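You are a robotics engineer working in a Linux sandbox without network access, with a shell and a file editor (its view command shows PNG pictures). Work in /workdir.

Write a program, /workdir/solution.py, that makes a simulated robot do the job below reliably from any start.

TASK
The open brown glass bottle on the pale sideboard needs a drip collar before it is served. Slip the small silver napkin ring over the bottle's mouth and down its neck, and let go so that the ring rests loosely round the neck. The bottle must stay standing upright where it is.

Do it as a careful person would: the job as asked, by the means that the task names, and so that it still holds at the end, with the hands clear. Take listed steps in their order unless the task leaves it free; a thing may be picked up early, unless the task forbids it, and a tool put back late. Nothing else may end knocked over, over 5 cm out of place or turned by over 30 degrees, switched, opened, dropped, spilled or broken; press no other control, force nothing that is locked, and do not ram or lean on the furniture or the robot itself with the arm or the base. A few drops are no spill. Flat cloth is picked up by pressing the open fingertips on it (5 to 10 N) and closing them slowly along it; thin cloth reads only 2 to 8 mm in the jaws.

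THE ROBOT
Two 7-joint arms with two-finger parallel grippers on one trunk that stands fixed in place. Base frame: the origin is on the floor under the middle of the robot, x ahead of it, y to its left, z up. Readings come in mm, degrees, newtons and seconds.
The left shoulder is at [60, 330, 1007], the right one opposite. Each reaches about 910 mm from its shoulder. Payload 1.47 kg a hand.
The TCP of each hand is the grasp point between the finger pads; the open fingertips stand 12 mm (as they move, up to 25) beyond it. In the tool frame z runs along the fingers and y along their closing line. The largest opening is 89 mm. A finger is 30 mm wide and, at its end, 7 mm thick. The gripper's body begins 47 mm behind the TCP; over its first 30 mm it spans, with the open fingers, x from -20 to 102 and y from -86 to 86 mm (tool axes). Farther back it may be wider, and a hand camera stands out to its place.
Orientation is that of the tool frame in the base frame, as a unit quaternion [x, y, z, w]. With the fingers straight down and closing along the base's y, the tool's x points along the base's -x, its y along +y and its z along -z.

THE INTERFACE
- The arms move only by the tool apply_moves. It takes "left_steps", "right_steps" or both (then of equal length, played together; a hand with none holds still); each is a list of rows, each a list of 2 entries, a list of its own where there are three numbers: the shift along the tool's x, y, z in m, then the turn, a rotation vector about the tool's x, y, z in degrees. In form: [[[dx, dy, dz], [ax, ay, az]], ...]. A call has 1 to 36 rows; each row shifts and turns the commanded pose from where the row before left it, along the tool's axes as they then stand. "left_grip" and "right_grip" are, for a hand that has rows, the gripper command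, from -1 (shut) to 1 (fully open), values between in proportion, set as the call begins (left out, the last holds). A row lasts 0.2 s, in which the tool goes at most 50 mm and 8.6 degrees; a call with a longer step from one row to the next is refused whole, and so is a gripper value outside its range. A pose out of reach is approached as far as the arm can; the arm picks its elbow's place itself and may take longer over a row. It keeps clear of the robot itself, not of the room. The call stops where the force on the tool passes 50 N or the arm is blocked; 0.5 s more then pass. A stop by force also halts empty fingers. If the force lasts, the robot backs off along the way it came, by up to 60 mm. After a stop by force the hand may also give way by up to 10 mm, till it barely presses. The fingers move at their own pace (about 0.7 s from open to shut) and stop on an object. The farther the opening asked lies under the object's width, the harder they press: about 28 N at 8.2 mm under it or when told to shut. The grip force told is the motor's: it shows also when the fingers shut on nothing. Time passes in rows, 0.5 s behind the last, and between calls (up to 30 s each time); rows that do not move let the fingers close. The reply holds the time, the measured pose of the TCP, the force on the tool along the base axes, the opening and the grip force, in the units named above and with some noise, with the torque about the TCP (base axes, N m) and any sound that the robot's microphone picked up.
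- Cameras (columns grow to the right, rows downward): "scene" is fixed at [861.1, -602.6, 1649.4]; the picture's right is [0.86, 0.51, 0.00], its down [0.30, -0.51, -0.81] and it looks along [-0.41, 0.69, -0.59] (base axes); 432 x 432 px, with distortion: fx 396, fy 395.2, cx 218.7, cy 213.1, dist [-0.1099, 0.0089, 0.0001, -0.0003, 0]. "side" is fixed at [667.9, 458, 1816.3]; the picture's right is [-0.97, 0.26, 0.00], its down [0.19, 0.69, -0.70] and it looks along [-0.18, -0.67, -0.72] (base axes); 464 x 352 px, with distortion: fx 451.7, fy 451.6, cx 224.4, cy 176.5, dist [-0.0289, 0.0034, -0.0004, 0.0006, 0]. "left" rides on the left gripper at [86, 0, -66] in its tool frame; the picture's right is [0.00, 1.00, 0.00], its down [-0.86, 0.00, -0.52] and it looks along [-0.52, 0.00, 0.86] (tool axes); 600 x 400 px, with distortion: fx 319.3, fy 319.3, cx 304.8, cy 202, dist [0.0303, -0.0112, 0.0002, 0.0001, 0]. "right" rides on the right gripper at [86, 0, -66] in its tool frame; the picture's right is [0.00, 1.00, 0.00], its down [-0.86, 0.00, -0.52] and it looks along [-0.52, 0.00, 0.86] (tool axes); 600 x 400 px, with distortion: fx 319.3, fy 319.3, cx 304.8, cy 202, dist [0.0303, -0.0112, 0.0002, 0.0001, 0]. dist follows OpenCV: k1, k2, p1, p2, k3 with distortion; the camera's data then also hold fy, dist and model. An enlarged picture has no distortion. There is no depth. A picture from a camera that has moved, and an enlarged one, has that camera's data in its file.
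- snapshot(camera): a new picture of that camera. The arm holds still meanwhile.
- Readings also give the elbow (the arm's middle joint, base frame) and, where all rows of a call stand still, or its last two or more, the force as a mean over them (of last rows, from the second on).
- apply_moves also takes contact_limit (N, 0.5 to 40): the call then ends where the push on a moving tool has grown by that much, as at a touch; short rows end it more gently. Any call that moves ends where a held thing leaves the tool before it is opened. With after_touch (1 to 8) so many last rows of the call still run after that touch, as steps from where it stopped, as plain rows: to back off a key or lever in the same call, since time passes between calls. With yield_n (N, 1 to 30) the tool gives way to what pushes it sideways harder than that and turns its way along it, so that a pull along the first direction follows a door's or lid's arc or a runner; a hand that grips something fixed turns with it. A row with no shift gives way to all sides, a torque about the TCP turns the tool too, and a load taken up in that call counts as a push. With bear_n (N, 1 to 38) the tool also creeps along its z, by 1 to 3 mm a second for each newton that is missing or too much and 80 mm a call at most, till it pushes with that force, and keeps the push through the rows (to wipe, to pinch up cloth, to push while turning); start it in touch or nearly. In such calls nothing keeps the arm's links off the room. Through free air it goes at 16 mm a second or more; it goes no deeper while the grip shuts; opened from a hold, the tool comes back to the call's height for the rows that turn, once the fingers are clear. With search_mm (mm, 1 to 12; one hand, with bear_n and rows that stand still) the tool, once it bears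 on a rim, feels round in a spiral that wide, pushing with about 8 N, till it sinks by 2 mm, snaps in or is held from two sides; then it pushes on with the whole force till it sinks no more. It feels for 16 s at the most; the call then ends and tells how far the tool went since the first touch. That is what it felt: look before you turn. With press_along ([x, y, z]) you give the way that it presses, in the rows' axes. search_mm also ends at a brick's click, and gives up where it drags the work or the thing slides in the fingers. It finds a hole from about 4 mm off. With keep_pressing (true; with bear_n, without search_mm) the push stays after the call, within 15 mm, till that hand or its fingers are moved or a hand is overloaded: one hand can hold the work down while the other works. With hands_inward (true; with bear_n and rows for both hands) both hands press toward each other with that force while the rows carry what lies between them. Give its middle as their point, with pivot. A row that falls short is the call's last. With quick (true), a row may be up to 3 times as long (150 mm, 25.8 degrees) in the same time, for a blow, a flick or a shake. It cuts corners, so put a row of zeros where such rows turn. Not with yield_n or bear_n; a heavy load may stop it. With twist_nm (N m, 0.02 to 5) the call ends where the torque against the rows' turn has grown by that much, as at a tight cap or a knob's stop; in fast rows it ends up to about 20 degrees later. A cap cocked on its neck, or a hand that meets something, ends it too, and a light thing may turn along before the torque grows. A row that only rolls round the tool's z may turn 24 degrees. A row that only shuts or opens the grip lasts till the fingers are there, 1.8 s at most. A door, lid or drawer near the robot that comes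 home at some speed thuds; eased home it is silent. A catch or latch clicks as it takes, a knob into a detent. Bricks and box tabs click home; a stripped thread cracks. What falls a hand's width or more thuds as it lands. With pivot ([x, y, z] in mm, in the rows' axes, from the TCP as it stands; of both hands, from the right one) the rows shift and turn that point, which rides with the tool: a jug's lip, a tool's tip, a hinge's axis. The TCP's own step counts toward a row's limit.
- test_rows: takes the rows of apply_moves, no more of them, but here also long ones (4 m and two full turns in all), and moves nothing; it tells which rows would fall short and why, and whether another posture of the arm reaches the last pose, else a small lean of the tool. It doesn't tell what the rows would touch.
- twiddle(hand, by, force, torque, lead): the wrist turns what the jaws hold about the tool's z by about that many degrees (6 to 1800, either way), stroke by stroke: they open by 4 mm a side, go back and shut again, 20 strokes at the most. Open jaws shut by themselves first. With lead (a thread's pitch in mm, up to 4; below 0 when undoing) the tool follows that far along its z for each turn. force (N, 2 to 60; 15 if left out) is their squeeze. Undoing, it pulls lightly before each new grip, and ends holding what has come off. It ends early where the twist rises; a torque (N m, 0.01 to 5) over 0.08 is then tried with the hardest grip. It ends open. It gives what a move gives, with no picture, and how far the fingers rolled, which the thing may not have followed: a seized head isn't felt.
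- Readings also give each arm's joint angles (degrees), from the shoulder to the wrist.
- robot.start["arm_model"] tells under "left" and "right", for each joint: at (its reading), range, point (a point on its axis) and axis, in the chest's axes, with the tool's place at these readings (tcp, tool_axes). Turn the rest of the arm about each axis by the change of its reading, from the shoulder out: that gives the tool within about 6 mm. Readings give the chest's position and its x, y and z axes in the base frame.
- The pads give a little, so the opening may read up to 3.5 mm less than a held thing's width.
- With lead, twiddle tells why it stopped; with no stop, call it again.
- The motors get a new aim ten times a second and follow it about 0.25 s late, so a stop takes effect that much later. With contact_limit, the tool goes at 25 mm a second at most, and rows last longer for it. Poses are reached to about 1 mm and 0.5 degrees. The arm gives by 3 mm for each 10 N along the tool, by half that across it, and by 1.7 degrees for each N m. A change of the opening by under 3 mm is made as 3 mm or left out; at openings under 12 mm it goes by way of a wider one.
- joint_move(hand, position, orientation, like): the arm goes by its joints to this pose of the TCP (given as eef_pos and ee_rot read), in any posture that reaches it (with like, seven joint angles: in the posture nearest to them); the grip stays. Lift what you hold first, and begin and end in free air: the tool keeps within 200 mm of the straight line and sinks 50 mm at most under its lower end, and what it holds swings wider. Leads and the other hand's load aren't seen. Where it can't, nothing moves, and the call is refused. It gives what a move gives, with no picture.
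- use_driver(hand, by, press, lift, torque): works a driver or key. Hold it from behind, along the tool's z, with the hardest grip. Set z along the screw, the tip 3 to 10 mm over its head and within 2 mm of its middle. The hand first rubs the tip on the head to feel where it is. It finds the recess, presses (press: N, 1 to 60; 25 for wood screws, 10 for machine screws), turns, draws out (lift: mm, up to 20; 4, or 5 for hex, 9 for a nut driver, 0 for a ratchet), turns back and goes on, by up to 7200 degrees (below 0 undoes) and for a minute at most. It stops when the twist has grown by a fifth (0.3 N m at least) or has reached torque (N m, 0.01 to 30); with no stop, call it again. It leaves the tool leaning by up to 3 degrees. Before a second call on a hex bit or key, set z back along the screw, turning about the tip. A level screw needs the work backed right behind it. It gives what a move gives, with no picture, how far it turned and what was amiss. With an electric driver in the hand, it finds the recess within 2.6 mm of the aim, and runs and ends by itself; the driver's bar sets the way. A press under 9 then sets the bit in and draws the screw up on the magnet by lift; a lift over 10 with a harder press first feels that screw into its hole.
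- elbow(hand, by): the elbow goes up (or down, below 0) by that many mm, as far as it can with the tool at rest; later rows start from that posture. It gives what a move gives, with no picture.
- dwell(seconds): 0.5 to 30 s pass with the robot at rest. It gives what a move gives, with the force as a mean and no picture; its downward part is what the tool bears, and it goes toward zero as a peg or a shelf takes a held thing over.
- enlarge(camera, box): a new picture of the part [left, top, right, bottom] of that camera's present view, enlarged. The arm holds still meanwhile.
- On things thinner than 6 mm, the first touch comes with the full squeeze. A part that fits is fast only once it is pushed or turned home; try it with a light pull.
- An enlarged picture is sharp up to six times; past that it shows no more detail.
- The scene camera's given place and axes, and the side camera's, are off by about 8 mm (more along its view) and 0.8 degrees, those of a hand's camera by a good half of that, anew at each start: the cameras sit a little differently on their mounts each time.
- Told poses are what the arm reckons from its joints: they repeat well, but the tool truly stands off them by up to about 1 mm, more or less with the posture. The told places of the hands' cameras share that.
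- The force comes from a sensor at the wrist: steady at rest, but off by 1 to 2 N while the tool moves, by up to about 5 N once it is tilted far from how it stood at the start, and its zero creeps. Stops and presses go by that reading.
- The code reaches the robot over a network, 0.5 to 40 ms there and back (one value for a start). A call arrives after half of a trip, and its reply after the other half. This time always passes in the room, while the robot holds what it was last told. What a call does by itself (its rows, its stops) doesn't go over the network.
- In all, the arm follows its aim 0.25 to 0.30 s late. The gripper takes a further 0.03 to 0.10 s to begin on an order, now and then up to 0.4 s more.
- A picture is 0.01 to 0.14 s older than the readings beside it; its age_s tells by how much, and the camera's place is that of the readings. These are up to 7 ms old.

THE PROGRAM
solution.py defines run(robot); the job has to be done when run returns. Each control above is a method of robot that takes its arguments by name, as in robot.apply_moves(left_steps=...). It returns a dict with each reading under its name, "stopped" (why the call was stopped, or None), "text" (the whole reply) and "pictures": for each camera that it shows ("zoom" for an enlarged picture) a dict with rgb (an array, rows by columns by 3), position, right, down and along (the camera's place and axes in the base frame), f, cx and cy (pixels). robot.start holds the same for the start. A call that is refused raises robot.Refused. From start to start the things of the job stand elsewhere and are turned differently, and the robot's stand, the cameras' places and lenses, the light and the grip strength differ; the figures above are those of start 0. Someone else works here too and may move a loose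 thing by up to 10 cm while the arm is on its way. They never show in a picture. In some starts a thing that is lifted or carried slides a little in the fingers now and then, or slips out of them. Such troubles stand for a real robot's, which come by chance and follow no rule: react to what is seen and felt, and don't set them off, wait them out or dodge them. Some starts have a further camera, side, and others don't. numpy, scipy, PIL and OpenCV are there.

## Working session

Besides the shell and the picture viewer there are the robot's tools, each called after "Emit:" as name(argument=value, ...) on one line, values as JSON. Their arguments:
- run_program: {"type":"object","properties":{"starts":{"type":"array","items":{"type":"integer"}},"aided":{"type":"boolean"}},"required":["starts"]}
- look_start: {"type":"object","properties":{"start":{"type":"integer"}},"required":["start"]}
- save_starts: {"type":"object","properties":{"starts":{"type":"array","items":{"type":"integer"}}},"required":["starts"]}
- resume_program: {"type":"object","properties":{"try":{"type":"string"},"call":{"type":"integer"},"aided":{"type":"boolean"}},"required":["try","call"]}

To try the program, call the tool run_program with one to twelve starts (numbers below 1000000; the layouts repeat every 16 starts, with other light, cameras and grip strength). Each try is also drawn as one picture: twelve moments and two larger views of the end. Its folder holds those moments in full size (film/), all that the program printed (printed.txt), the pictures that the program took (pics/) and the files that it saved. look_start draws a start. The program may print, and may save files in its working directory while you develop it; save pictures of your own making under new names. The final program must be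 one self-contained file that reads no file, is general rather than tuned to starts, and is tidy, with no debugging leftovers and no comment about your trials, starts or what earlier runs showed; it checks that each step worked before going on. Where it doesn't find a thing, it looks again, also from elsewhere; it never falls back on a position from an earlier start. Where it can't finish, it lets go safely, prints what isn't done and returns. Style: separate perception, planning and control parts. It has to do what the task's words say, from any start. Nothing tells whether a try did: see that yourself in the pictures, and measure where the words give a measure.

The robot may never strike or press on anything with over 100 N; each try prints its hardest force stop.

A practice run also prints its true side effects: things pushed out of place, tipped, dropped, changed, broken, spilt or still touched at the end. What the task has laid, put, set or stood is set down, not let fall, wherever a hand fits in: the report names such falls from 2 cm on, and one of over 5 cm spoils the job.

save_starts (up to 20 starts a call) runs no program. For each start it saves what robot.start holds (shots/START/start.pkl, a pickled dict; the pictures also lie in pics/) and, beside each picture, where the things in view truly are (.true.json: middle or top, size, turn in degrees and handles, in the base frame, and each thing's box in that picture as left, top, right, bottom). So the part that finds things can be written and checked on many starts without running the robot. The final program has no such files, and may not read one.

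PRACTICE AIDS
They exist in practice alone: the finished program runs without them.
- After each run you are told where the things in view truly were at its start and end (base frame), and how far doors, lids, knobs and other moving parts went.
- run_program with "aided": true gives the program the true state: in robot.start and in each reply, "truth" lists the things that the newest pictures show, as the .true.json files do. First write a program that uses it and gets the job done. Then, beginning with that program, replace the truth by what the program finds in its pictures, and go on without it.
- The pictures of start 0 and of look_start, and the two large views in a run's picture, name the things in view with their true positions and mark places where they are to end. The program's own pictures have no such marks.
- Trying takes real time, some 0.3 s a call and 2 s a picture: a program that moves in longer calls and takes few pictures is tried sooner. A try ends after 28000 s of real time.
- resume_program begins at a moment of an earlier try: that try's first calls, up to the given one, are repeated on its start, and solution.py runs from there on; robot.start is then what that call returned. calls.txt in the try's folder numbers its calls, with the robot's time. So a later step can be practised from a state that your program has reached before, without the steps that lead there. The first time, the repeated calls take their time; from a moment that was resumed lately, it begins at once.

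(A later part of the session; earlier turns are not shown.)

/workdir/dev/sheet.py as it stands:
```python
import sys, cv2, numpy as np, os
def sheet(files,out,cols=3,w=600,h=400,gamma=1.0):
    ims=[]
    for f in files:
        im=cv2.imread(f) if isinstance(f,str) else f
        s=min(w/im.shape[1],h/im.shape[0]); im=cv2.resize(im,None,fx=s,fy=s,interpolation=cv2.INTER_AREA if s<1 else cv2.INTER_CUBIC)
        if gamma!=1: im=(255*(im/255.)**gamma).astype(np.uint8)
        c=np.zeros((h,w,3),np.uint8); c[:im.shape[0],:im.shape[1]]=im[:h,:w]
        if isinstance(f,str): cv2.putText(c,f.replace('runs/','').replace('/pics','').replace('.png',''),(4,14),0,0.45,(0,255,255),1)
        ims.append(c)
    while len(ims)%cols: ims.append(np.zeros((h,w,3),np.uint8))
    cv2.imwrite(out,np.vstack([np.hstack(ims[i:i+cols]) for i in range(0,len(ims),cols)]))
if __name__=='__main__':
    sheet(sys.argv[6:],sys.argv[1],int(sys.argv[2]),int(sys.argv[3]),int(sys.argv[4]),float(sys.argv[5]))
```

```bash
cd /workdir; cat dev/parts/a_head.py dev/parts/b_percep.py
```

```text
"""Slip the napkin ring over the open bottle's mouth and leave it resting round the neck.

The hand works pitched forward with its camera on top, so that the camera looks down through the
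held ring. Things are found by fitting their outlines to the edges in the hand cameras' pictures.
Lengths are in mm, angles in degrees, and places in the base frame unless a name says otherwise.
"""
from contextlib import suppress
from dataclasses import dataclass, replace
from itertools import product

import cv2
import numpy as np
from scipy.spatial.transform import Rotation

UP = np.array([0.0, 0.0, 1.0])


class Unfinished(Exception):
    """The job cannot go on; the message says why."""


class Setback(Unfinished):
    """A step did not work, but looking again and starting afresh may."""


# --------------------------------------------------------------------------------------------------
# Geometry: the things and the hand
# --------------------------------------------------------------------------------------------------

def unit(vectors):
    return vectors / np.maximum(np.linalg.norm(vectors, axis=-1, keepdims=True), 1e-9)


def level(vector):
    """The horizontal part of a vector."""
    return vector * [1.0, 1.0, 0.0]


def apart(a, b):
    """The horizontal distance between two places."""
    return np.linalg.norm(level(a - b), axis=-1)


def heading(yaw):
    return np.array([np.cos(np.radians(yaw)), np.sin(np.radians(yaw)), 0.0])


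def yaw_of(vector):
    return np.degrees(np.arctan2(vector[1], vector[0]))


def turn(degrees):
    """The matrix of a rotation vector."""
    return Rotation.from_rotvec(degrees, degrees=True).as_matrix()


def grid(centre, reach, step):
    """Places on a box-shaped lattice about a centre; reach and step are given per axis."""
    ticks = [np.arange(-(r // s), r // s + 1) * s for r, s in zip(reach, step)]
    return centre + np.stack(np.meshgrid(*ticks), axis=-1).reshape(-1, 3)


@dataclass(frozen=True)
class Pose:
    """Where a round thing is, and the share of its outline that a picture bore out."""
    centre: np.ndarray
    axis: np.ndarray
    support: float = 0.0

    @property
    def tilt(self):
        return np.degrees(np.arccos(min(abs(self.axis[2]), 1.0)))

    def carried(self, start, end):
        """Where the thing is once the hand that holds it has gone from one pose to another."""
        return Pose(end.to_base(start.to_tool(self.centre)), end.frame @ start.frame.T @ self.axis,
                    self.support)


@dataclass(frozen=True)
class Tool:
    """A pose of the TCP; the columns of frame are the tool's axes."""
    position: np.ndarray
    frame: np.ndarray

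    def to_base(self, points):
        return points @ self.frame.T + self.position

    def to_tool(self, points):
        return (points - self.position) @ self.frame

    @property
    def yaw(self):
        return yaw_of(np.cross(UP, self.frame[:, 1]))

    def shifted(self, by):
        return Tool(self.position + by, self.frame)

    def turn_to(self, other):
        """The rotation vector, in this tool's axes, that leads to the other's orientation."""
        return Rotation.from_matrix(self.frame.T @ other.frame).as_rotvec(degrees=True)

    def path_to(self, other, step):
        """Evenly spaced poses on the straight way to another pose, that one included."""
        shift, rotation = other.position - self.position, self.turn_to(other)
        count = int(max(np.linalg.norm(shift) / step, np.linalg.norm(rotation) / 7.5)) + 1
        return [Tool(self.position + share * shift, self.frame @ turn(share * rotation))
                for share in np.arange(1, count + 1) / count]


def path_through(start, goals, step):
    return [pose for before, goal in zip([start, *goals], goals) for pose in before.path_to(goal, step)]


def tool_frame(yaw, pitch):
    """Fingers swung forward from straight down by pitch, closing level, the camera on top."""
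    ahead, angle = heading(yaw), np.radians(pitch)
    x = ahead * np.cos(angle) + UP * np.sin(angle)
    z = ahead * np.sin(angle) - UP * np.cos(angle)
    return np.column_stack([x, np.cross(z, x), z])


class Lathe:
    """A turned shape: outer (radius, height) pairs from foot to top about its middle, and a bore."""

    def __init__(self, profile, bore, open_below):
        self.profile = np.array(profile, float)
        self.bore, self.open_below = bore, open_below
        self.radius, self.half = self.profile.max(axis=0)

    @staticmethod
    def _axes(pose):
        first = unit(np.cross(pose.axis, np.eye(3)[np.argmin(np.abs(pose.axis))]))
        return np.array([first, np.cross(pose.axis, first), pose.axis])

    def foot(self, pose):
        """The height of the lowest point."""
        tilt = np.radians(pose.tilt)
        return pose.centre[2] - self.half * np.cos(tilt) - self.radius * np.sin(tilt)

    def radius_at(self, height):
        return np.interp(height, self.profile[:, 1], self.profile[:, 0])

    def distance(self, pose, points):
        """Roughly how far points lie outside the solid; below zero inside it."""
        local = (points - pose.centre) @ self._axes(pose).T
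        radial, height = np.hypot(local[..., 0], local[..., 1]), local[..., 2]
        outside = np.maximum(radial - self.radius_at(height), np.abs(height) - self.half)
        return np.maximum(outside, self.bore - radial) if self.open_below else outside

    def hides(self, pose, points, eye):
        """Which points the solid hides from the eye."""
        rays = unit(eye - points)
        nearest = ((pose.centre - points) * rays).sum(axis=1, keepdims=True)
        depths = np.maximum(nearest + np.linspace(-1, 1, 40) * np.hypot(self.radius, self.half), 1)
        samples = points[:, None] + rays[:, None] * depths[..., None]
        return (self.distance(pose, samples) < -0.3).any(axis=1)

    def outline(self, pose, eye):
        """Points and tangents of the rims and silhouettes that the eye sees."""
        axes = self._axes(pose)
        view = axes @ (eye - pose.centre)
        spacing = self.radius / 8
        loop = np.vstack([[self.bore, -self.half], self.profile, [self.bore, self.half]])
        sides = np.roll(loop, -1, axis=0) - loop
        normals = unit(sides[:, ::-1] * [1, -1])
        points, tangents = [], []
        for i in range(0 if self.open_below else 1, len(loop)):
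            count = 48 if loop[i, 0] > self.bore else int(48 * self.bore / self.radius)
            angles = np.linspace(0, 360, count, endpoint=False)
            outward = np.c_[np.cos(np.radians(angles)), np.sin(np.radians(angles)), 0 * angles]
            rim = outward * loop[i, 0] + UP * loop[i, 1]
            below, above = (((outward * n[0] + UP * n[1]) * (view - rim)).sum(axis=1) > 0
                            for n in (normals[i - 1], normals[i]))
            shown = below | above if normals[i - 1] @ normals[i] < 0.5 else below ^ above
            points.append(rim[shown])
            tangents.append(np.cross(UP, outward)[shown])
        for (radius, height), side, normal in zip(loop[1:-2], sides[1:-2], normals[1:-2]):
            cosine = (radius + normal[1] / normal[0] * (height - view[2])) / (apart(view, UP) + 1e-9)
            count = int(np.linalg.norm(side) / spacing)
            for sign in (1, -1) if abs(cosine) < 0.8 else ():
                outward = heading(yaw_of(view) + sign * np.degrees(np.arccos(cosine)))
                edge = outward * side[0] + UP * side[1]
                shares = (np.arange(count)[:, None] + 0.5) / count
                points.append(outward * radius + UP * height + shares * edge)
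                tangents.append(np.tile(unit(edge), (count, 1)))
        points, tangents = np.vstack(points) @ axes + pose.centre, np.vstack(tangents) @ axes
        seen = ~self.hides(pose, points, eye)
        return points[seen], tangents[seen]


RING = Lathe([(22, -13), (22, 13)], bore=18, open_below=True)
BOTTLE = Lathe([(32, -95), (32, 11), (14, 60), (13, 95)], bore=9, open_below=False)
SEAT_HEIGHT = 63.0  # of the resting ring's middle over the bottle's middle

WIDEST_GAP = 89.0


def fingertip_reach(gap):
    """How far the fingertips stand beyond the TCP; the finger linkage swings out as it shuts."""
    return np.sqrt(55.0 ** 2 - (gap / 2 - 9) ** 2) - 30.5


def finger_boxes(gap):
    """Tip, finger and knuckle of both fingers as (low corner, high corner) in the tool frame."""
    tip, inner = fingertip_reach(gap), gap / 2
    parts = [(16, 8, 0, 18), (16, 13, 18, 42), (20, 42, 42, 85)]
    return [(np.array([-half, side * inner, tip - back]),
             np.array([half, side * (inner + thick), tip - front]))
            for side in (1, -1) for half, thick, front, back in parts]


class Fingertips:
    """The outline that a hand's open fingertips show to that hand's camera."""
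    # Ends of the outer, top, tip and lower edge, from the middle of the pad's end (tool axes).
    EDGES = [((16, 7, -14), (16, 7, -4)), ((16, 2.5, -2.2), (16, 5.5, -2.2)),
             ((10, 0, -1.2), (-11, 0, -1.2)), ((-14, 0, -4), (-14, 0, -16))]

    def __init__(self, tool, gap):
        ends = np.array([(np.array(edge) + [0, gap / 2, fingertip_reach(gap)]) * [1, side, 1]
                         for side in (1, -1) for edge in self.EDGES])
        points = np.linspace(ends[:, 0], ends[:, 1], 8).reshape(-1, 3)
        self.points = points @ tool.frame.T
        self.tangents = np.tile(unit(ends[:, 1] - ends[:, 0]), (8, 1)) @ tool.frame.T

    def outline(self, pose, _eye):
        return self.points + pose.centre, self.tangents


# --------------------------------------------------------------------------------------------------
# Perception
# --------------------------------------------------------------------------------------------------

# The least share of an outline that a picture has to bear out; glass shows fewer edges than metal.
BOTTLE_SUPPORT, RING_SUPPORT = 0.38, 0.55


class View:
    """An undistorted picture with its camera, its edges and what is known to be in the way."""
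    DIRECTIONS = 12

    def __init__(self, picture):
        self.eye = np.array(picture["position"], float)
        self.axes = np.array([picture["right"], picture["down"], picture["along"]], float)
        self.focal = np.array([picture["f"], picture.get("fy", picture["f"])])
        self.middle = np.array([picture["cx"], picture["cy"]])
        height, width = picture["rgb"].shape[:2]
        self.size = np.array([width, height])
        matrix = np.vstack([np.c_[np.diag(self.focal), self.middle], UP])
        maps = cv2.initUndistortRectifyMap(matrix, np.array(picture.get("dist", np.zeros(5))), None,
                                           matrix, (width, height), cv2.CV_32FC1)
        rgb = cv2.remap(picture["rgb"], *maps, cv2.INTER_CUBIC, borderMode=cv2.BORDER_REPLICATE)
        self.colour = cv2.GaussianBlur(rgb.astype(np.float32), (0, 0), 1.5)
        tone = cv2.GaussianBlur(np.sqrt(rgb.astype(np.float32) + 8), (0, 0), 0.8)
        gx, gy = cv2.Sobel(tone, -1, 1, 0) / 8, cv2.Sobel(tone, -1, 0, 1) / 8
        self.tensor = np.dstack([(a * b).sum(axis=2) for a, b in ((gx, gx), (gx, gy), (gy, gy))])
        self.grain = max(float(np.sqrt(np.median(self.tensor[..., 0] + self.tensor[..., 2]))), 0.04)
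        self.usable = np.zeros((height, width), np.uint8)
        self.usable[7:-7, 7:-7] = 1
        self.blockers = []
        self.tool = None
        self._edge_maps = {}

    def project(self, points):
        local = (points - self.eye) @ self.axes.T
        return local[..., :2] / np.maximum(local[..., 2:], 1.0) * self.focal + self.middle

    def index(self, points):
        """Row and column of points; those outside the picture fall on its unusable border."""
        pixels = np.clip(np.rint(self.project(points)), 0, self.size - 1).astype(np.int32)
        return pixels[..., 1], pixels[..., 0]

    def shows(self, points):
        """Which points lie in the picture and behind neither the fingers nor a known thing."""
        shown = self.usable[self.index(points)] > 0
        for shape, pose in self.blockers:
            shown &= ~shape.hides(pose, points, self.eye)
        return shown

    def mask_fingers(self, tool, gap):
        for low, high in finger_boxes(gap):
            corners = np.array(list(product(*zip(low, high))))
            hull = cv2.convexHull(self.project(tool.to_base(corners)).astype(np.int32))
            cv2.fillConvexPoly(self.usable, hull, 0)
            cv2.polylines(self.usable, [hull], True, 0, 5)

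    def normals(self, points, tangents):
        return unit(self.project(points + 0.1 * tangents) - self.project(points))[:, ::-1] * [1, -1]

    def _across(self, tensor, nx, ny):
        """The colour gradient along (nx, ny), and how well the edge runs square to that."""
        square = np.maximum(tensor[..., 0] * nx * nx + 2 * tensor[..., 1] * nx * ny
                            + tensor[..., 2] * ny * ny, 0)
        rest = np.maximum(tensor[..., 0] + tensor[..., 2] - square, 0)
        return np.sqrt(square), square / (square + 4 * rest + 1e-9)

    def edge_maps(self, slack):
        """For each direction, how surely a sharp edge lies within slack pixels of each pixel."""
        if not self._edge_maps:
            self._edge_maps[0] = []
            for angle in np.arange(self.DIRECTIONS) * 180 / self.DIRECTIONS:
                across, aligned = self._across(self.tensor, *heading(angle)[:2].astype(np.float32))
                ridge = np.maximum(across - cv2.GaussianBlur(across, (0, 0), 3), 0) ** 2
                self._edge_maps[0].append(aligned * ridge / (ridge + (1.5 * self.grain) ** 2))
        if slack not in self._edge_maps:
            kernel = cv2.getStructuringElement(cv2.MORPH_ELLIPSE, (2 * slack + 1,) * 2)
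            self._edge_maps[slack] = np.array([cv2.dilate(m, kernel) * self.usable
                                               for m in self._edge_maps[0]])
        return self._edge_maps[slack]

    def nearest_edges(self, points, normals, width):
        """Along each normal: the offset in pixels of the likeliest edge, and how likely it is."""
        steps = np.arange(-2.5 * width - 1, 2.5 * width + 1.1, 0.5)
        probes = (self.project(points)[:, None] + steps[:, None] * normals[:, None]).astype("f4")
        tensor = cv2.remap(self.tensor, probes[..., 0], probes[..., 1], cv2.INTER_CUBIC)
        across, aligned = self._across(tensor, normals[:, :1], normals[:, 1:])
        before, here, after = across[:, :-2], across[:, 1:-1], across[:, 2:]
        merit = (aligned[:, 1:-1] * here ** 2 / (here ** 2 + (2.5 * self.grain) ** 2)
                 * ((here >= before) & (here > after)) * np.exp(-0.5 * (steps[1:-1] / width) ** 2))
        best = np.arange(len(points)), merit.argmax(axis=1)
        vertex = (before - after)[best] / np.minimum((before - 2 * here + after)[best], -1e-9)
        return steps[1:-1][best[1]] + 0.25 * np.clip(vertex, -1, 1), merit[best]

    def is_brown(self, points):
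        red, green, blue = np.moveaxis(self.colour[self.index(points)] + 2, -1, 0)
        return (green < 0.72 * red) & (blue < 0.9 * green)

    def is_pale(self, points):
        colour = self.colour[self.index(points)]
        return (colour.min(axis=-1) > 0.55 * colour.max(axis=-1)) & (colour.max(axis=-1) > 35)

    def is_bare(self, points):
        """Which points show a pale surface with no edge near."""
        return self.is_pale(points) & (self.edge_maps(2).max(axis=0)[self.index(points)] < 0.6)

    def is_dark(self, points):
        return self.colour[self.index(points)].mean(axis=-1) < 0.35 * np.quantile(self.colour, 0.8)


def search(view, shape, centres, axis, step, least_shown):
    """Score a shape at many centres, step apart, by the edges under its outline."""
    scores = np.zeros(len(centres))
    _, tiles = np.unique(np.floor(centres / 70) @ [1e4, 1e2, 1], return_inverse=True)
    for tile in range(tiles.max() + 1):
        members = np.flatnonzero(tiles == tile)
        pose = Pose(centres[members].mean(axis=0), axis)
        points, tangents = shape.outline(pose, view.eye)
        thinned = slice(None, None, len(points) // 64 + 1)
        points, tangents = points[thinned], tangents[thinned]
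        angles = np.arctan2(*view.normals(points, tangents).T[::-1])
        directions = np.rint(angles / np.pi * view.DIRECTIONS).astype(int) % view.DIRECTIONS
        slack = 0.5 * step * view.focal[0] / np.linalg.norm(pose.centre - view.eye)
        rows, columns = view.index(points + (centres[members] - pose.centre)[:, None])
        edges = view.edge_maps(int(np.clip(round(slack), 1, 4)))[directions, rows, columns]
        shown = np.maximum(view.usable[rows, columns].sum(axis=1), least_shown * len(points))
        scores[members] = edges.sum(axis=1) / shown
    return scores


def refine(view, shape, start, spread, least_shown):
    """Fit a shape's outline to the edges; spread says how far start may be off (3 mm, 3 degrees)."""
    pose, moved, stiffness = start, np.zeros(6), np.diag(1 / np.square(spread))
    for width in (3.0, 2.0, 1.5, 1.0, 1.0, 1.0):
        points, tangents = shape.outline(pose, view.eye)
        shown = view.shows(points)
        if not shown.any():
            return replace(start, support=0.0)
        points, normals = points[shown], view.normals(points[shown], tangents[shown])
        motions = [*np.eye(3), *(np.cross(np.radians(e), points - pose.centre) for e in np.eye(3))]
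        slopes = np.array([((view.project(points + motion) - view.project(points)) * normals).sum(1)
                           for motion in motions])
        offsets, merits = view.nearest_edges(points, normals, width)
        moved += np.linalg.solve((slopes * merits) @ slopes.T + stiffness,
                                 (slopes * merits) @ offsets - stiffness @ moved)
        support = merits.sum() / max(len(merits), least_shown * len(shown))
        pose = Pose(start.centre + moved[:3], turn(moved[3:]) @ start.axis, support)
    return pose


def locate(view, shape, centres, axes, step, spread, tries=4, least_shown=0.5):
    """Search over centres and axes, and fit the likeliest few."""
    if not len(centres):
        return []
    scores = np.array([search(view, shape, centres, axis, step, least_shown) for axis in axes])
    fits = []
    for _ in range(tries):
        which, where = np.unravel_index(scores.argmax(), scores.shape)
        if scores[which, where] > 0:
            fits.append(refine(view, shape, Pose(centres[where], axes[which]), spread, least_shown))
        scores[which, np.linalg.norm(centres - centres[where], axis=1) < 3 * step] = 0
    return fits


def camera_offset(view, gap):
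    """How far a hand camera sits off its told place (tool frame), judged by the fingertips."""
    tool = view.tool
    tips = Fingertips(tool, gap)
    centres = tool.to_base(grid(np.zeros(3), (16, 16, 16), (2, 2, 2)))
    fit = best(locate(view, tips, centres, [UP], 2, upright(8, 8)), 0.3)
    return fit and replace(fit, centre=-tool.to_tool(fit.centre))
```

```bash
cd /workdir; cat dev/parts/c_find.py dev/parts/d_plan.py
```

```text
def upright(shift, height):
    """The spread of a fit that keeps a thing's axis as it is."""
    return shift, shift, height, 1e-3, 1e-3, 1e-3


def best(fits, least_support):
    """The best borne out of some fits; None unless it has that much support."""
    fit = max(filter(None, fits), key=lambda fit: fit.support, default=None)
    return fit if fit and fit.support > least_support else None


def round_about(places, radius):
    """A level circle of points about each place."""
    return places[..., None, :] + np.array([radius * heading(yaw) for yaw in range(0, 360, 20)])


def by_agreement(fits_by_view, within):
    """Distinct things that the views show, each at its mean place, those best agreed on first."""
    groups = [list(filter(None, (best([fit for fit in others if np.linalg.norm(fit.centre - one.centre) < within], 0)
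                                 for others in fits_by_view)))
              for fits in fits_by_view for one in fits]
    things = []
    for group in sorted(groups, key=lambda fits: -sum(fit.support ** 2 for fit in fits)):
        centre = np.mean([fit.centre for fit in group], axis=0)
        if all(np.linalg.norm(centre - thing.centre) > within for thing in things):
            things.append(replace(best(group, 0), centre=centre))
    return things


def survey_bottle(views):
    """Where a brown bottle may stand on a pale top within reach, the likeliest place first."""
    reachable = grid(np.array([700.0, 0.0, 1050.0]), (350, 600, 300), (8, 8, 20))
    heights = np.linspace(-10, 85, 6)[:, None]
    fits_by_view = []
    for view in views:
        aside = unit(np.cross(view.axes[2], UP)) * BOTTLE.radius_at(heights)
        body = np.vstack([UP * heights + share * aside for share in (-0.6, 0, 0.6)])
        centres = reachable[view.shows(reachable)]
        centres = centres[view.is_brown(centres[:, None] + body).mean(axis=1) > 0.4]
        centres = centres[view.is_pale(round_about(centres - BOTTLE.half * UP, 55)).mean(axis=1) > 0.3]
        fits = locate(view, BOTTLE, centres, [UP], 8, upright(20, 20), tries=8, least_shown=0.8)
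        fits_by_view.append([fit for fit in fits if fit.support > BOTTLE_SUPPORT
                             and view.is_brown(fit.centre + body).mean() > 0.4])
    return by_agreement(fits_by_view, 30)


def track_bottle(view, bottle, reach, height_reach=0):
    """The upright bottle within reach mm of where it was, with its dark mouth in view, or None."""
    step = 2 if reach < 30 else 3
    centres = grid(bottle.centre, (reach, reach, height_reach), (step, step, 3))
    mouths = centres + BOTTLE.half * UP
    centres = centres[view.is_dark(mouths) & view.shows(mouths)]
    return best(locate(view, BOTTLE, centres, [UP], step, upright(5, 1.5 + height_reach / 2),
                       least_shown=0.4), BOTTLE_SUPPORT)


def ring_fits(view, places, step, **options):
    """Fits of the ring standing or lying on these places of a top."""
    return (locate(view, RING, places + RING.half * UP, [UP], step, upright(5, 4), **options)
            + locate(view, RING, places + RING.radius * UP, [heading(a) for a in range(0, 180, 15)],
                     step, (5, 5, 4, 1e-3, 1e-3, 10), **options))


def survey_ring(views, bottle, least_bare):
    """Where the ring may be, with that share of bare top round it; the likeliest place first."""
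    fits_by_view = []
    for view in views:
        places = grid(bottle.centre - BOTTLE.half * UP, (350, 450, 0), (3, 3, 1))
        places = places[(apart(places, bottle.centre) > BOTTLE.radius)
                        & view.shows(places + RING.half * UP)]
        places = places[view.is_bare(round_about(places, 48)).mean(axis=1) >= least_bare]
        fits_by_view.append([fit for fit in ring_fits(view, places, 3, tries=12, least_shown=0.9)
                             if fit.support > RING_SUPPORT - 0.15])
    return by_agreement(fits_by_view, 22)


def track_ring(view, ring, reach):
    """The ring on the top within reach mm of where it was, standing or lying, or None."""
    places = grid(level(ring.centre) + RING.foot(ring) * UP, (reach, reach, 3), (2, 2, 3))
    return best(ring_fits(view, places, 2, least_shown=0.6), RING_SUPPORT)


def held_ring(view, expected):
    """The ring between the fingers, where it may have slid and turned, or None."""
    tool = view.tool
    centres = tool.to_base(grid(tool.to_tool(expected.centre) * [1, 0, 1], (14, 2, 14), (2, 2, 2)))
    axes = [turn(tool.frame[:, 1] * angle) @ expected.axis for angle in range(-40, 41, 10)]
    return best(locate(view, RING, centres, axes, 2, (3, 3, 3, 6, 6, 6)), RING_SUPPORT)


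def seated_ring(view, bottle):
    """The ring resting round the bottle's neck, or None."""
    seat = bottle.centre + SEAT_HEIGHT * UP
    fits = locate(view, RING, grid(seat, (6, 6, 6), (2, 2, 2)), [UP], 2, (3, 3, 3, 6, 6, 6))
    return best([fit for fit in fits if np.linalg.norm(fit.centre - seat) < 10], RING_SUPPORT)


def free_places(views, near):
    """Places about a given one of the top that have pale top all round them in every view."""
    places = grid(near, (75, 105, 0), (15, 15, 1))
    points = np.concatenate([round_about(places, radius) for radius in (35, 55)], axis=1)
    taken = np.any([(view.usable[view.index(points)] > 0) & ~view.is_pale(points) for view in views],
                   axis=0)
    return places[taken.mean(axis=1) < 0.1]


def tall_things(views, bottle):
    """Places of the top that two views show in different hues: something tall stands there."""
    places = grid(bottle.centre - BOTTLE.half * UP + [30, 0, 0], (150, 450, 0), (10, 10, 1))
    places = places[views[0].shows(places) & views[1].shows(places)]
    one, other = (unit(view.colour[view.index(places)] + 15) for view in views)
    places = places[np.linalg.norm(one - other, axis=1) > 0.3]
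    return places[(apart(places[:, None], places) < 25).sum(axis=1) > 15]


# --------------------------------------------------------------------------------------------------
# Planning
# --------------------------------------------------------------------------------------------------

SIDES = {"left": 1.0, "right": -1.0}
PITCH = 60.0  # fingers straight down don't reach so high a top; this leaves the wrist clear of it
CRUISE = 2 * BOTTLE.half + 58  # the TCP's height over the top at which a held ring clears the mouth
STAGES = (CRUISE - 28, 100.0, 50.0, 0.0)  # heights over the grasp at which the hand looks again
OPENINGS = (WIDEST_GAP, 66.0, 56.0)

# Where the left hand looks over the top from (x, y, z, yaw, pitch); the right hand's are mirrored.
LOOKOUTS = [(420, 270, 1320, -30, 72), (520, 210, 1340, -15, 55), (500, 360, 1340, -5, 62),
            (360, 200, 1310, -10, 80)]


def shoulder(side):
    return np.array([60.0, 330.0 * SIDES[side], 1007.0])


def bearing(side, place):
    """The yaw at which that arm points straight at a place."""
    return yaw_of(place - shoulder(side))


def lookout(side, number):
    x, y, z, yaw, pitch = LOOKOUTS[number]
    return Tool(np.array([x, y * SIDES[side], z]), tool_frame(yaw * SIDES[side], pitch))


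def raised(tool, height):
    """The pose straight above, where it is lower than that."""
    return tool.shifted(UP * max(height - tool.position[2], 0.0))


def lowest_fingertip(tool):
    """The height of the fingertips' lowest corner while they grip the ring."""
    reach = fingertip_reach(2 * RING.radius)
    return tool.to_base(np.array([[-15, 0, reach], [15, 0, reach]]))[:, 2].min()


def askew(ring, yaw):
    """How far a lying ring's axis is turned from a heading; a standing ring has no such turn."""
    return abs((yaw_of(ring.axis) - yaw + 90) % 180 - 90) if ring.tilt > 45 else 0.0


@dataclass(frozen=True)
class Scene:
    """What is known of the sideboard: the bottle, other tall things and free places of the top."""
    bottle: Pose
    tall: np.ndarray
    free: np.ndarray

    @property
    def cruise_height(self):
        return BOTTLE.foot(self.bottle) + CRUISE

    def clearance(self, tools, gap):
        """The least room between the fingers, camera and wrist at these poses and what stands."""
        heights = np.linspace(-BOTTLE.half, BOTTLE.half - 8, 24)
        centres = np.vstack([self.bottle.centre + heights[:, None] * UP, self.tall[::3] + 100 * UP])
        radii = np.r_[BOTTLE.radius_at(heights), np.full(len(self.tall[::3]), 75)]
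        boxes = finger_boxes(gap) + [((20, -45, -95), (105, 45, -47)), ((-50, -60, -300), (50, 60, -77))]
        low, high = (np.array(corners)[:, None] for corners in zip(*boxes))
        balls = np.array([tool.to_tool(centres) for tool in tools])[:, None]
        return (np.linalg.norm(balls - np.clip(balls, low, high), axis=-1) - radii).min()


@dataclass(frozen=True)
class Grasp:
    """A way to take the ring between the fingers from the top that it is on."""
    side: str
    yaw: float
    opening: float

    def width(self, ring):
        angle = np.radians(askew(ring, self.yaw))
        return 2 * (RING.radius * np.cos(angle) + RING.half * np.sin(angle))

    def pose(self, ring, height):
        """The TCP on its steep way down, this high over the grasp."""
        tool = Tool(level(ring.centre) - heading(self.yaw) * (2 + height / 3),
                    tool_frame(self.yaw, PITCH))
        return tool.shifted(UP * (RING.foot(ring) + 4.5 - lowest_fingertip(tool) + height))

    def clearance(self, ring, scene):
        way = [self.pose(ring, height) for height in np.linspace(0, STAGES[0], 12)]
        return min(scene.clearance(way, self.opening), scene.clearance(way[:1], self.width(ring)))


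def cheapest_first(options):
    return [option for _, option in sorted(options, key=lambda pair: pair[0])]


def grasp_options(ring, scene):
    """The grasps that have room, the roomiest, squarest and least stretched first."""
    options = []
    for side, swing, opening in product(SIDES, range(-90, 91, 10), OPENINGS):
        grasp = Grasp(side, bearing(side, ring.centre) + swing, opening)
        room = grasp.clearance(ring, scene)
        if room > 5 and opening > grasp.width(ring) + 11:
            stretch = max(apart(thing.centre, shoulder(side)) for thing in (ring, scene.bottle))
            skew = askew(ring, grasp.yaw)
            options.append((stretch / 10 + abs(swing) / 2 + 2 * max(30 - room, 0)
                            + (WIDEST_GAP - opening) / 3 + (skew if skew < 25 else 70), grasp))
    return cheapest_first(options)


def holding_at(tool, ring, frame, centre):
    """The pose, in that orientation, at which the ring now held by the tool has that middle."""
    return Tool(centre - frame @ tool.to_tool(ring.centre), frame)


def over_mouth(side, tool, ring, bottle, height, short=0.0):
    """The pose that holds the ring level, its middle this high over the mouth; None if it can't."""
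    yaw = bearing(side, bottle.centre)
    frames = [tool_frame(yaw, pitch) for pitch in np.arange(45, 85, 0.5)]
    frame = max(frames, key=lambda frame: abs(frame[2] @ tool.frame.T @ ring.axis))
    goal = holding_at(tool, ring, frame,
                      bottle.centre + (BOTTLE.half + height) * UP - short * heading(yaw))
    return goal if ring.carried(tool, goal).tilt < 7 else None


def resting_poses(side, tool, ring, scene):
    """Poses that rest the held ring on a free place, the most useful first.

    Tilted by less than some 57 degrees, the ring settles on its end. Where the wrist cannot bring
    it that far, it is laid down pointing along the arm, to be taken squarely the next time.
    """
    options = []
    for place, pitch, swing in product(scene.free, range(5, 66, 5), (0, -35, 35)):
        goal = holding_at(tool, ring, tool_frame(bearing(side, place) + swing, pitch), place)
        there = ring.carried(tool, goal)
        goal = goal.shifted(UP * (place[2] - min(RING.foot(there), lowest_fingertip(goal))))
        cost = abs(swing) + apart(place, scene.free[0]) / 5 + max(150 - apart(place, scene.bottle.centre), 0)
        if there.tilt < 48 and not swing:
            options.append((cost + there.tilt, goal))
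        elif there.tilt > 75 and pitch == PITCH:
            options.append((cost + 200 + 2 * askew(there, bearing(side, place)), goal))
    return cheapest_first(options)


def ways_to(tool, goals, gap, scene):
    """For each goal on the top that has room, the way there: low if that is clear, else over all."""
    least_room = min(scene.clearance([tool], gap) - 1, 20)
    for goal in goals:
        hover = Tool(goal.position + 45 * UP, tool_frame(goal.yaw, PITCH))
        landing = [hover, goal.shifted(20 * UP), goal]
        if scene.clearance(path_through(hover, landing, 15), WIDEST_GAP) > 15:
            low = scene.clearance(tool.path_to(hover, 15), gap) > least_room
            yield landing if low else [raised(pose, scene.cruise_height) for pose in (tool, hover)] + landing
```

```bash
cd /workdir; cat dev/parts/e_ctrl.py dev/parts/f_job.py; cat dev/recorder.py; cat dev/build.sh
```

```text
# --------------------------------------------------------------------------------------------------
# Control
# --------------------------------------------------------------------------------------------------

STILL = [[0.0, 0.0, 0.0], [0.0, 0.0, 0.0]]


class Arm:
    """One arm with its gripper, its camera and the ring that it may hold."""

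    def __init__(self, robot, side):
        self.robot, self.side = robot, side
        self._grip = None  # the held ring's pose, and the tool's at that moment
        self._note(robot.start)
        self._lens = view = View(robot.start["pictures"][side])
        self._mount = view.axes @ (self.tool.position - view.eye), view.axes @ self.tool.frame
        self._camera_offset = Pose(np.zeros(3), UP)

    def _note(self, reply):
        self.tool = Tool(np.array(reply[f"{self.side}_eef_pos"], float),
                         Rotation.from_quat(reply[f"{self.side}_ee_rot"]).as_matrix())
        self.gap = reply[f"{self.side}_finger_gap"]
        if reply[f"{self.side}_grip_force"] < 4:
            self._grip = None

    @property
    def ring(self):
        """Where the held ring now is; None for an empty hand."""
        return self._grip and self._grip[0].carried(self._grip[1], self.tool)

    def _rows(self, path):
        return [[(before.to_tool(after.position) / 1000).tolist(), before.turn_to(after).tolist()]
                for before, after in zip([self.tool, *path], path)]

    def _play(self, rows, **options):
        reply = self.robot.apply_moves(**{f"{self.side}_steps": rows}, **options)
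        self._note(reply)
        return reply["stopped"]

    def reaches(self, goals):
        reply = self.robot.test_rows(**{f"{self.side}_steps": self._rows(goals)})
        return "every row is in reach" in reply["text"]

    def move(self, *goals, step=40.0, touch=None):
        """Go through the poses in straight lines; with touch (N), tell whether a touch ended it."""
        path, carrying = path_through(self.tool, goals, step), self.ring
        for first in range(0, len(path), 35):
            stopped = self._play(self._rows(path[first:first + 35]) + [STILL],
                                 **{"contact_limit": touch} if touch else {})
            if carrying and not self.ring:
                raise Setback("the ring slipped out of the fingers")
            if stopped and touch:
                return True
            if stopped:
                raise Setback(f"the {self.side} arm was stopped ({stopped})")
        if np.linalg.norm(self.tool.position - goals[-1].position) > 6:
            raise Setback(f"the {self.side} arm fell short of its aim")
        return False

    def set_gap(self, gap):
        if abs(gap - self.gap) > 1.5:
            self._play([STILL], **{f"{self.side}_grip": 2 * gap / WIDEST_GAP - 1})

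    def grip(self, ring, gap):
        """Close on the ring, which the fingers bring to their middle."""
        centre = self.tool.to_base(self.tool.to_tool(ring.centre) * [1, 0, 1])
        self._grip = replace(ring, centre=centre), self.tool
        self.set_gap(gap)
        if not self.ring:
            raise Setback("the fingers closed on nothing")

    def turn_camera_up(self):
        """Roll the hand most of a half turn, the way round that the wrist's range allows."""
        self._play([[STILL[0], [0.0, 0.0, -20.0 * SIDES[self.side]]]] * 8)

    def _view(self, picture, calibrate):
        view = View(picture)
        view.tool = Tool(view.eye + self._mount[0] @ view.axes, view.axes.T @ self._mount[1])
        if calibrate:
            self._camera_offset = best([self._camera_offset, camera_offset(view, self.gap)], -1)
        view.eye = view.eye + view.tool.frame @ self._camera_offset.centre
        view.mask_fingers(view.tool, self.gap)
        return view

    def look(self):
        """A new view; while the fingers are wide open it also tells where the camera truly sits."""
        picture = self.robot.snapshot(camera=self.side)["pictures"][self.side]
        return self._view(picture, calibrate=self.gap > WIDEST_GAP - 2)

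    def look_at_ring(self):
        """A new view past the held ring, which also tells how that now sits in the fingers."""
        view = self.look()
        ring = held_ring(view, self.ring)
        if ring is None:
            raise Setback("the ring is not to be seen between the fingers")
        self._grip, view.blockers = (ring, view.tool), [(RING, ring)]
        return view

    def zoom(self, place, radius, *blockers):
        """An enlarged view of what lies within radius mm of a place."""
        local = self._mount[1] @ (self.tool.to_tool(place) - self._camera_offset.centre) + self._mount[0]
        scale = self._lens.focal / max(local[2], 1.0)
        half = min(radius * scale[0], self._lens.size.min() / 2)
        middle = np.clip(local[:2] * scale + self._lens.middle, half, self._lens.size - half)
        box = [int(edge) for edge in (*(middle - half), *(middle + half))]
        view = self._view(self.robot.enlarge(camera=self.side, box=box)["pictures"]["zoom"], False)
        view.blockers = blockers
        return view


# --------------------------------------------------------------------------------------------------
# The job
# --------------------------------------------------------------------------------------------------

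ATTEMPTS = 30
SURE = 0.68  # a ring borne out this well ends the search


class Job:
    """Looks, takes the ring, slips it on and checks; after a setback it looks again and goes on."""

    def __init__(self, robot):
        self.robot = robot
        self.arms = {side: Arm(robot, side) for side in SIDES}
        self.scene = None
        self.home = None  # the place of the top where the ring was first seen
        self.taken_at = None  # the pose in which the ring was last gripped
        self.hindered = []  # poses that a hand came down to but found no room at

    @property
    def holder(self):
        return next((arm for arm in self.arms.values() if arm.ring), None)

    def do(self):
        self.spread_hands()
        for _ in range(ATTEMPTS):
            try:
                if self.advance():
                    return
            except Setback as setback:
                print(f"Looking again: {setback}.")
            self.withdraw()
        raise Unfinished("there were too many setbacks")

    def advance(self):
        """Go on from how things now are; tells whether the ring is seen resting round the neck."""
        if self.holder:
            self.holder.move(raised(self.taken_at, self.scene.cruise_height), step=25)
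            self.scene = replace(self.scene, bottle=self.find_bottle(0)[0])
            self.put_down(self.holder)
            return False
        ring = self.find_ring()
        if ring.centre[2] > self.scene.bottle.centre[2]:
            return True
        arm = self.pick_up(ring)
        goal = over_mouth(arm.side, arm.tool, arm.ring, self.scene.bottle, 45)
        if goal and arm.reaches([raised(arm.tool, goal.position[2]), goal, goal.shifted(-80 * UP)]):
            self.slip_on(arm)
        else:
            self.put_down(arm)
        return False

    def spread_hands(self):
        for side, arm in self.arms.items():
            arm.move(Tool(np.array([330.0, 270.0 * SIDES[side], 1340.0]), arm.tool.frame))
        for arm in self.arms.values():
            arm.turn_camera_up()

    def withdraw(self):
        """Take a hand that is low straight up, over everything; an empty one opens first."""
        for arm, _ in product(self.arms.values(), range(3)):
            if self.scene and arm.tool.position[2] < self.scene.cruise_height - 6:
                if not arm.ring:
                    arm.set_gap(max(arm.gap, min(OPENINGS)))
                carrying = Tool(arm.tool.position, tool_frame(arm.tool.yaw, PITCH))
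                with suppress(Setback):
                    arm.move(raised(carrying, self.scene.cruise_height), step=25)

    def give_up(self):
        """Put a held ring back where it was taken, and take the hands clear."""
        with suppress(Unfinished, self.robot.Refused):
            self.withdraw()
            if self.holder:
                self.set_down(self.holder, self.way_back(self.holder))
        with suppress(self.robot.Refused):
            self.withdraw()

    def find_bottle(self, first_lookout):
        """The bottle, the enlarged view that bore it out, and the free arms' views, nearest first."""
        free_arms = [arm for arm in self.arms.values() if not arm.ring]
        for number in range(first_lookout, len(LOOKOUTS)):
            for arm in free_arms:
                arm.move(lookout(arm.side, number))
                arm.set_gap(WIDEST_GAP)
            views = {arm: arm.look() for arm in free_arms}
            for guess in survey_bottle(views.values())[:3]:
                views = dict(sorted(views.items(), key=lambda item: apart(item[1].eye, guess.centre)))
                for arm in views:
                    close = arm.zoom(guess.centre, 125)
                    bottle = track_bottle(close, guess, 16, height_reach=9)
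                    if bottle:
                        return bottle, close, views
        raise Unfinished("no upright open bottle is to be seen")

    def find_ring(self):
        """Survey the sideboard; gives the ring, be it on the top or round the bottle's neck."""
        for number in range(len(LOOKOUTS)):
            bottle, close, views = self.find_bottle(number)
            for view in (close, *views.values()):
                view.blockers = [(BOTTLE, bottle)]
            ring = seated_ring(close, bottle)
            sightings = self.ring_sightings(views, bottle)
            while not best([ring], SURE) and (sighting := next(sightings, None)):
                ring = best([ring, sighting], RING_SUPPORT)
            if ring:
                if self.home is None:
                    self.home = level(ring.centre) + RING.foot(ring) * UP
                fixed = View(self.robot.snapshot(camera="scene")["pictures"]["scene"])
                self.scene = Scene(bottle, tall_things(list(views.values()), bottle),
                                   np.vstack([self.home, free_places([*views.values(), fixed], self.home)]))
                return ring
        raise Unfinished("the ring is not to be seen on the sideboard")

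    @staticmethod
    def ring_sightings(views, bottle):
        """Enlarge one likely place after another, first those amid bare top, and give what is a ring."""
        for least_bare in (0.35, 0.0):
            for guess in survey_ring(views.values(), bottle, least_bare)[:5]:
                for arm, view in views.items():
                    if view.shows(round_about(guess.centre, RING.radius)).mean() > 0.8:
                        ring = track_ring(arm.zoom(guess.centre, 65, (BOTTLE, bottle)), guess, 18)
                        if ring:
                            yield ring

    def choose_grasp(self, ring):
        for grasp in grasp_options(ring, self.scene):
            high, low = grasp.pose(ring, STAGES[0]), grasp.pose(ring, 0)
            hindered = any(apart(low.position, pose.position) < 10 and np.linalg.norm(low.turn_to(pose)) < 15
                           for pose in self.hindered)
            if not hindered and self.arms[grasp.side].reaches([high, low, raised(low, high.position[2])]):
                return grasp
        raise Unfinished("no hand can get at the ring where it is")

    def pick_up(self, ring):
        """Come down on the ring in stages, looking again at each, then grip and lift it."""
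        grasp = self.choose_grasp(ring)
        arm = self.arms[grasp.side]
        arm.move(grasp.pose(ring, STAGES[0]))
        bottle = track_bottle(arm.look(), self.scene.bottle, 12) or self.scene.bottle
        self.scene = replace(self.scene, bottle=bottle)
        arm.set_gap(grasp.opening)
        ring = self.find_again(arm, ring, 20)
        for height in STAGES[1:]:
            if (grasp.clearance(ring, self.scene) < 2
                    or arm.move(grasp.pose(ring, height), step=20, touch=4 if height < STAGES[1] else None)):
                self.hindered.append(grasp.pose(ring, 0))
                raise Setback("the hand has no room beside the ring")
            ring = self.find_again(arm, ring, 12)
        if apart(grasp.pose(ring, 0).position, arm.tool.position) > 5:
            raise Setback("the ring is not midway between the fingers")
        self.taken_at = arm.tool
        arm.grip(ring, 2 * (RING.radius if askew(ring, grasp.yaw) < 25 else RING.half) - 6)
        arm.move(arm.tool.shifted(40 * UP), step=20)
        return arm

    def find_again(self, arm, ring, reach):
        ring = track_ring(arm.zoom(ring.centre, 55, (BOTTLE, self.scene.bottle)), ring, reach)
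        if ring is None:
            raise Setback("the ring is no longer where it was")
        return ring

    def carry_over_mouth(self, arm, height, short=0.0):
        goal = over_mouth(arm.side, arm.tool, arm.ring, self.scene.bottle, height, short)
        if goal is None:
            raise Setback("the ring has turned too far in the fingers")
        arm.move(raised(arm.tool, goal.position[2]), goal, step=25)

    def sight_mouth(self, arm, reach):
        """Find ring and bottle in one picture; tells whether the ring is level right over the mouth."""
        bottle = track_bottle(arm.look_at_ring(), self.scene.bottle, reach)
        if bottle is None:
            raise Setback("the bottle is no longer where it was")
        self.scene = replace(self.scene, bottle=bottle)
        return apart(arm.ring.centre, bottle.centre) < 1.2 and arm.ring.tilt < 7

    def slip_on(self, arm):
        """Sight the mouth from the side, then through the ring; lower the ring and let go."""
        self.carry_over_mouth(arm, 42, short=80)
        self.sight_mouth(arm, 110)
        for _ in range(7):
            self.carry_over_mouth(arm, 28)
            if self.sight_mouth(arm, 8):
                seat = self.scene.bottle.centre[2] + SEAT_HEIGHT
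                arm.move(arm.tool.shifted((seat - 1 - arm.ring.centre[2]) * UP), step=5, touch=3)
                if arm.ring.centre[2] < seat + 8:
                    arm.set_gap(WIDEST_GAP)
                    return
        raise Setback("the ring would not go down the neck")

    def way_back(self, arm):
        return [raised(arm.tool, self.taken_at.position[2] + 40), raised(self.taken_at, arm.tool.position[2]),
                self.taken_at.shifted(20 * UP), self.taken_at]

    def put_down(self, arm):
        """Put the ring on a free place, to take it afresh."""
        goals = resting_poses(arm.side, arm.tool, arm.ring, self.scene)
        way = next(filter(arm.reaches, ways_to(arm.tool, goals, arm.gap, self.scene)), None)
        self.set_down(arm, way or self.way_back(arm))

    @staticmethod
    def set_down(arm, way):
        arm.move(*way[:-1], step=25)
        if not arm.move(way[-1].shifted(-10 * UP), step=3, touch=3):
            raise Setback("the ring met no top to rest on")
        arm.set_gap(min(OPENINGS))


def run(robot):
    job = Job(robot)
    try:
        job.do()
    except (Unfinished, robot.Refused) as trouble:
        job.give_up()
        print(f"Not done: the ring is not seen round the bottle's neck; {trouble}.")
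    else:
        print("Done: the ring rests round the neck of the upright bottle.")


# ---- development recorder (not part of the final program)
import pickle as _pickle, traceback as _tb, builtins as _bi
_LOG, _OUT, _T, _CLK = [], [], {}, [0]
def _say(*a): _OUT.append(f'{_CLK[0]:6.1f} ' + ' '.join(str(x) for x in a))
def print(*a): _say('PRINT', *a)
np.set_printoptions(precision=1, suppress=True, linewidth=200)
class _Spy:
    def __init__(s, robot):
        s._r = robot; s.start = robot.start; s.Refused = robot.Refused; s.n = 0; s.see(robot.start)
    def see(s, r):
        for t in r.get('truth', []): _T[t['name']] = t
        _CLK[0] = r.get('clock', _CLK[0])
    def __getattr__(s, name):
        def call(**kw):
            r = getattr(s._r, name)(**kw); s.see(r); s.n += 1
            if name == 'test_rows': _say('  test', r['text'][:110].replace('\n', ' '))
            if r.get('stopped'): _say('  STOP call', s.n, r['stopped'][:100])
            for c, p in (r.get('pictures') or {}).items(): _LOG.append(dict(n=s.n, cam=c, pic=p, truth=dict(_T)))
            if name == 'apply_moves':
                h = 'left' if 'left_steps' in kw else 'right'
                _say('  move', s.n, h[0], np.round(r[h + '_eef_pos']).astype(int), 'gap', r[h + '_finger_gap'], r[h + '_grip_force'], 'F', r[h + '_wrist_force'])
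            return r
        return call
def _err(f, name):
    if f is None: return f'None {_B[0]:.2f}'
    t = _T.get(name)
    e = f' err {f.centre - t["centre"]} truetilt {t["tilt"]}' if t else ''
    return f'{f.centre} tilt {f.tilt:.0f} sup {f.support:.2f}{e}'
_best, _B = best, [0]
def best(fits, least):
    fits = list(fits); f = _best(fits, -1); _B[0] = f.support if f else 0
    return _best(fits, least)
def _wrap(fn, name):
    g = globals()[fn]
    def w(*a, **k):
        r = g(*a, **k)
        if isinstance(r, list): _say(fn, *[_err(f, name) + ' |' for f in r[:3]])
        else: _say(fn, f'pic{len(_LOG) - 1}', _err(r, name))
        if isinstance(a[0], View) and _LOG: _LOG[-1].update(eye=a[0].eye, tool=a[0].tool and (a[0].tool.position, a[0].tool.frame), usable=np.packbits(a[0].usable)); _LOG[-1].setdefault('fits', []).append((fn, r and (r.centre, r.axis, r.support)))
        return r
    globals()[fn] = w
for _f in ('survey_bottle', 'track_bottle'): _wrap(_f, 'uncapped cider bottle')
for _f in ('survey_ring', 'track_ring', 'held_ring', 'seated_ring'): _wrap(_f, 'napkin ring')
def _trace(cls, m):
    g = getattr(cls, m)
    def w(*a, **k):
        _say('>>', m); r = g(*a, **k)
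        if m.startswith('choose'): _say('   ', r)
        return r
    setattr(cls, m, w)
for _m in ('advance', 'choose_grasp', 'slip_on', 'put_down', 'withdraw', 'give_up'):
    if hasattr(Job, _m): _trace(Job, _m)
_run = run
def run(robot):
    try:
        spy = _Spy(robot)
        if 'prepare' in globals(): prepare(spy)
        _run(spy)
    except Exception: _say(_tb.format_exc()); _bi.print('EXC')
    finally:
        _pickle.dump(_LOG, open('log.pkl', 'wb')); open('out.txt', 'w').write('\n'.join(_OUT) + '\n')
        _bi.print(' '.join(l.split('PRINT')[1].replace('Looking again: the', '')[:26] for l in _OUT if 'PRINT' in l)[-300:])
#!/bin/bash
cd /workdir
if [ "$1" = final ]; then cat dev/parts/*.py > solution.py; else cat dev/parts/*.py dev/recorder.py $1 > solution.py; fi
python3 -m py_compile solution.py && wc -l solution.py
```

```bash
cd /workdir; cat dev/show.py; cat dev/stats.py; cat dev/lib.py; ls runs; ls runs/009_start26/pics | head -30
```

```text
exec(open('/workdir/dev/lib.py').read())
def load(run): return pickle.load(open(f'/workdir/runs/{run}/log.pkl','rb'))
def view_of(l):
    v=View(l['pic'])
    if 'eye' in l:
        v.eye=l['eye']; v.usable=np.unpackbits(l['usable'])[:v.usable.size].reshape(v.usable.shape)
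        if l['tool']: v.tool=Tool(*l['tool'])
    return v
def raw(l):
    p=l['pic']; K=np.array([[p['f'],0,p['cx']],[0,p.get('fy',p['f']),p['cy']],[0,0,1]])
    return cv2.undistort(p['rgb'],K,np.array(p.get('dist',np.zeros(5)),float))
def truth_ring(l):
    t=l['truth']['napkin ring']; return Pose(np.array(t['centre']),UP if abs(t['tilt']-90)>45 else heading(t['yaw']+90))
def crop(l,v,shape,pose,size=400,mm=45,gamma=0.6):
    P,T=shape.outline(pose,v.eye); s=v.shows(P); P,T=P[s],T[s]; o,m=v.nearest_edges(P,v.normals(P,T),1.0)
    c=v.project(pose.centre); h=mm*v.focal[0]/((pose.centre-v.eye)@v.axes[2]); k=size/2/h
    M=np.array([[k,0,size/2-k*c[0]],[0,k,size/2-k*c[1]]]); im=cv2.warpAffine((255*(raw(l)[:,:,::-1]/255.)**gamma).astype(np.uint8),M,(size,size),flags=cv2.INTER_CUBIC)
    for u,mi in zip(v.project(P),m): cv2.circle(im,tuple(np.round(M@[*u,1]).astype(int).tolist()),1,(0,255,0) if mi>0.4 else (0,0,255),-1)
    cv2.putText(im,f'{pose.support:.2f} g{v.grain:.2f}',(4,14),0,0.5,(0,255,255),1); return im
if __name__=='__main__':
    ims=[]
    for a in sys.argv[1:]:
        run,*ns=a.split(':'); L=load(run)
        for n in ns:
            l=L[int(n)]; v=view_of(l); r=truth_ring(l)
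            f=locate(v,RING,grid(r.centre,(10,10,4),(2,2,2)),[r.axis],2,(3,3,3,4,4,4))[0]; ims.append(crop(l,v,RING,f))
    sheet(ims,'/tmp/s.png',4,400,400)
import sys,glob,re,numpy as np,collections
S=collections.defaultdict(list)
for d in sorted(sum((glob.glob(f'/workdir/runs/{p}_start*') for p in sys.argv[1:]),[])):
    try: L=open(d+'/out.txt').read().split('\n')
    except OSError: continue
    k=collections.Counter(); z=0
    for l in L:
        m=re.search(r'move \d+ \w \[\s*(-?\d+)\s+(-?\d+)\s+(\d+)',l)
        if m: z=int(m[3])
        m=re.match(r'\s*[\d.]+ (\w+) (?:pic\d+ )?\[(.*?)\] tilt (\d+) sup ([\d.]+)(?: err \[(.*?)\])?',l)
        if m:
            key=m[1]+('_lying' if int(m[3])>60 else '')
            if m[1] in('track_ring','held_ring','track_bottle'): key+='@%d'%min((1048,1090,1146,1228,1250,1266,1320),key=lambda h:abs(h-z))
            e=np.array(m[5].split(),float) if m[5] else np.full(3,np.nan)
            S[key].append((float(m[4]),np.hypot(*e[:2]),e[2],d[14:]))
        elif ' None' in l and 'pic' in l: S[l.split()[1]+' None'].append((float(l.split()[-1]),0,0,d[14:]))
for k,v in sorted(S.items()):
    if k.endswith('None'): print(k,len(v),sorted([(x[0],x[3][9:]) for x in v])[::-1][:8]); continue
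    a=np.array([x[:3] for x in v]); print(f'{k:26s} n{len(v):3d} sup min {a[:,0].min():.2f} med {np.median(a[:,0]):.2f}  xy med {np.nanmedian(a[:,1]):.1f} max {np.nanmax(a[:,1]):.1f}  z {np.nanmin(a[:,2]):.1f}..{np.nanmax(a[:,2]):.1f}  worst {v[a[:,0].argmin()][3]} {v[np.nan_to_num(a[:,1]).argmax()][3]}')
import sys,pickle,glob,time
sys.path.insert(0,'/workdir/dev')
from sheet import sheet
for _f in sorted(glob.glob('/workdir/dev/parts/*.py')): exec(compile(open(_f).read(),_f,'exec'))
def draw(v,P,col=(0,255,0),img=None,s=2,gamma=0.6):
    if img is None: img=cv2.resize((255*(np.clip(v.colour[:,:,::-1],0,255)/255.)**gamma).astype(np.uint8),None,fx=s,fy=s,interpolation=cv2.INTER_CUBIC)
    for u in v.project(P): cv2.circle(img,tuple(np.round((u+.5)*s-.5).astype(int).tolist()),1,col,-1)
    return img
np.set_printoptions(precision=2,suppress=True,linewidth=170)
002_start0
003_start1
003_start10
003_start11
003_start12
003_start2
003_start3
003_start4
003_start5
003_start6
003_start7
003_start8
003_start9
004_start8
005_start7
006_start13
006_start15
006_start21
006_start22
006_start7
007_start0
007_start5
008_start23
008_start24
008_start25
008_start26
008_start27
008_start28
008_start29
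008_start30
008_start31
008_start32
008_start33
008_start8
009_start25
009_start26
009_start27
009_start30
009_start34
009_start35
000_left.json
000_left.png
000_right.json
000_right.png
000_scene.json
000_scene.png
000_side.json
000_side.png
009_left.json
009_left.png
010_right.json
010_right.png
011_zoom.json
011_zoom.png
012_zoom.json
012_zoom.png
014_zoom.json
014_zoom.png
015_zoom.json
015_zoom.png
016_scene.json
016_scene.png
019_left.json
019_left.png
020_zoom.json
020_zoom.png
023_zoom.json
023_zoom.png
025_zoom.json
025_zoom.png
```

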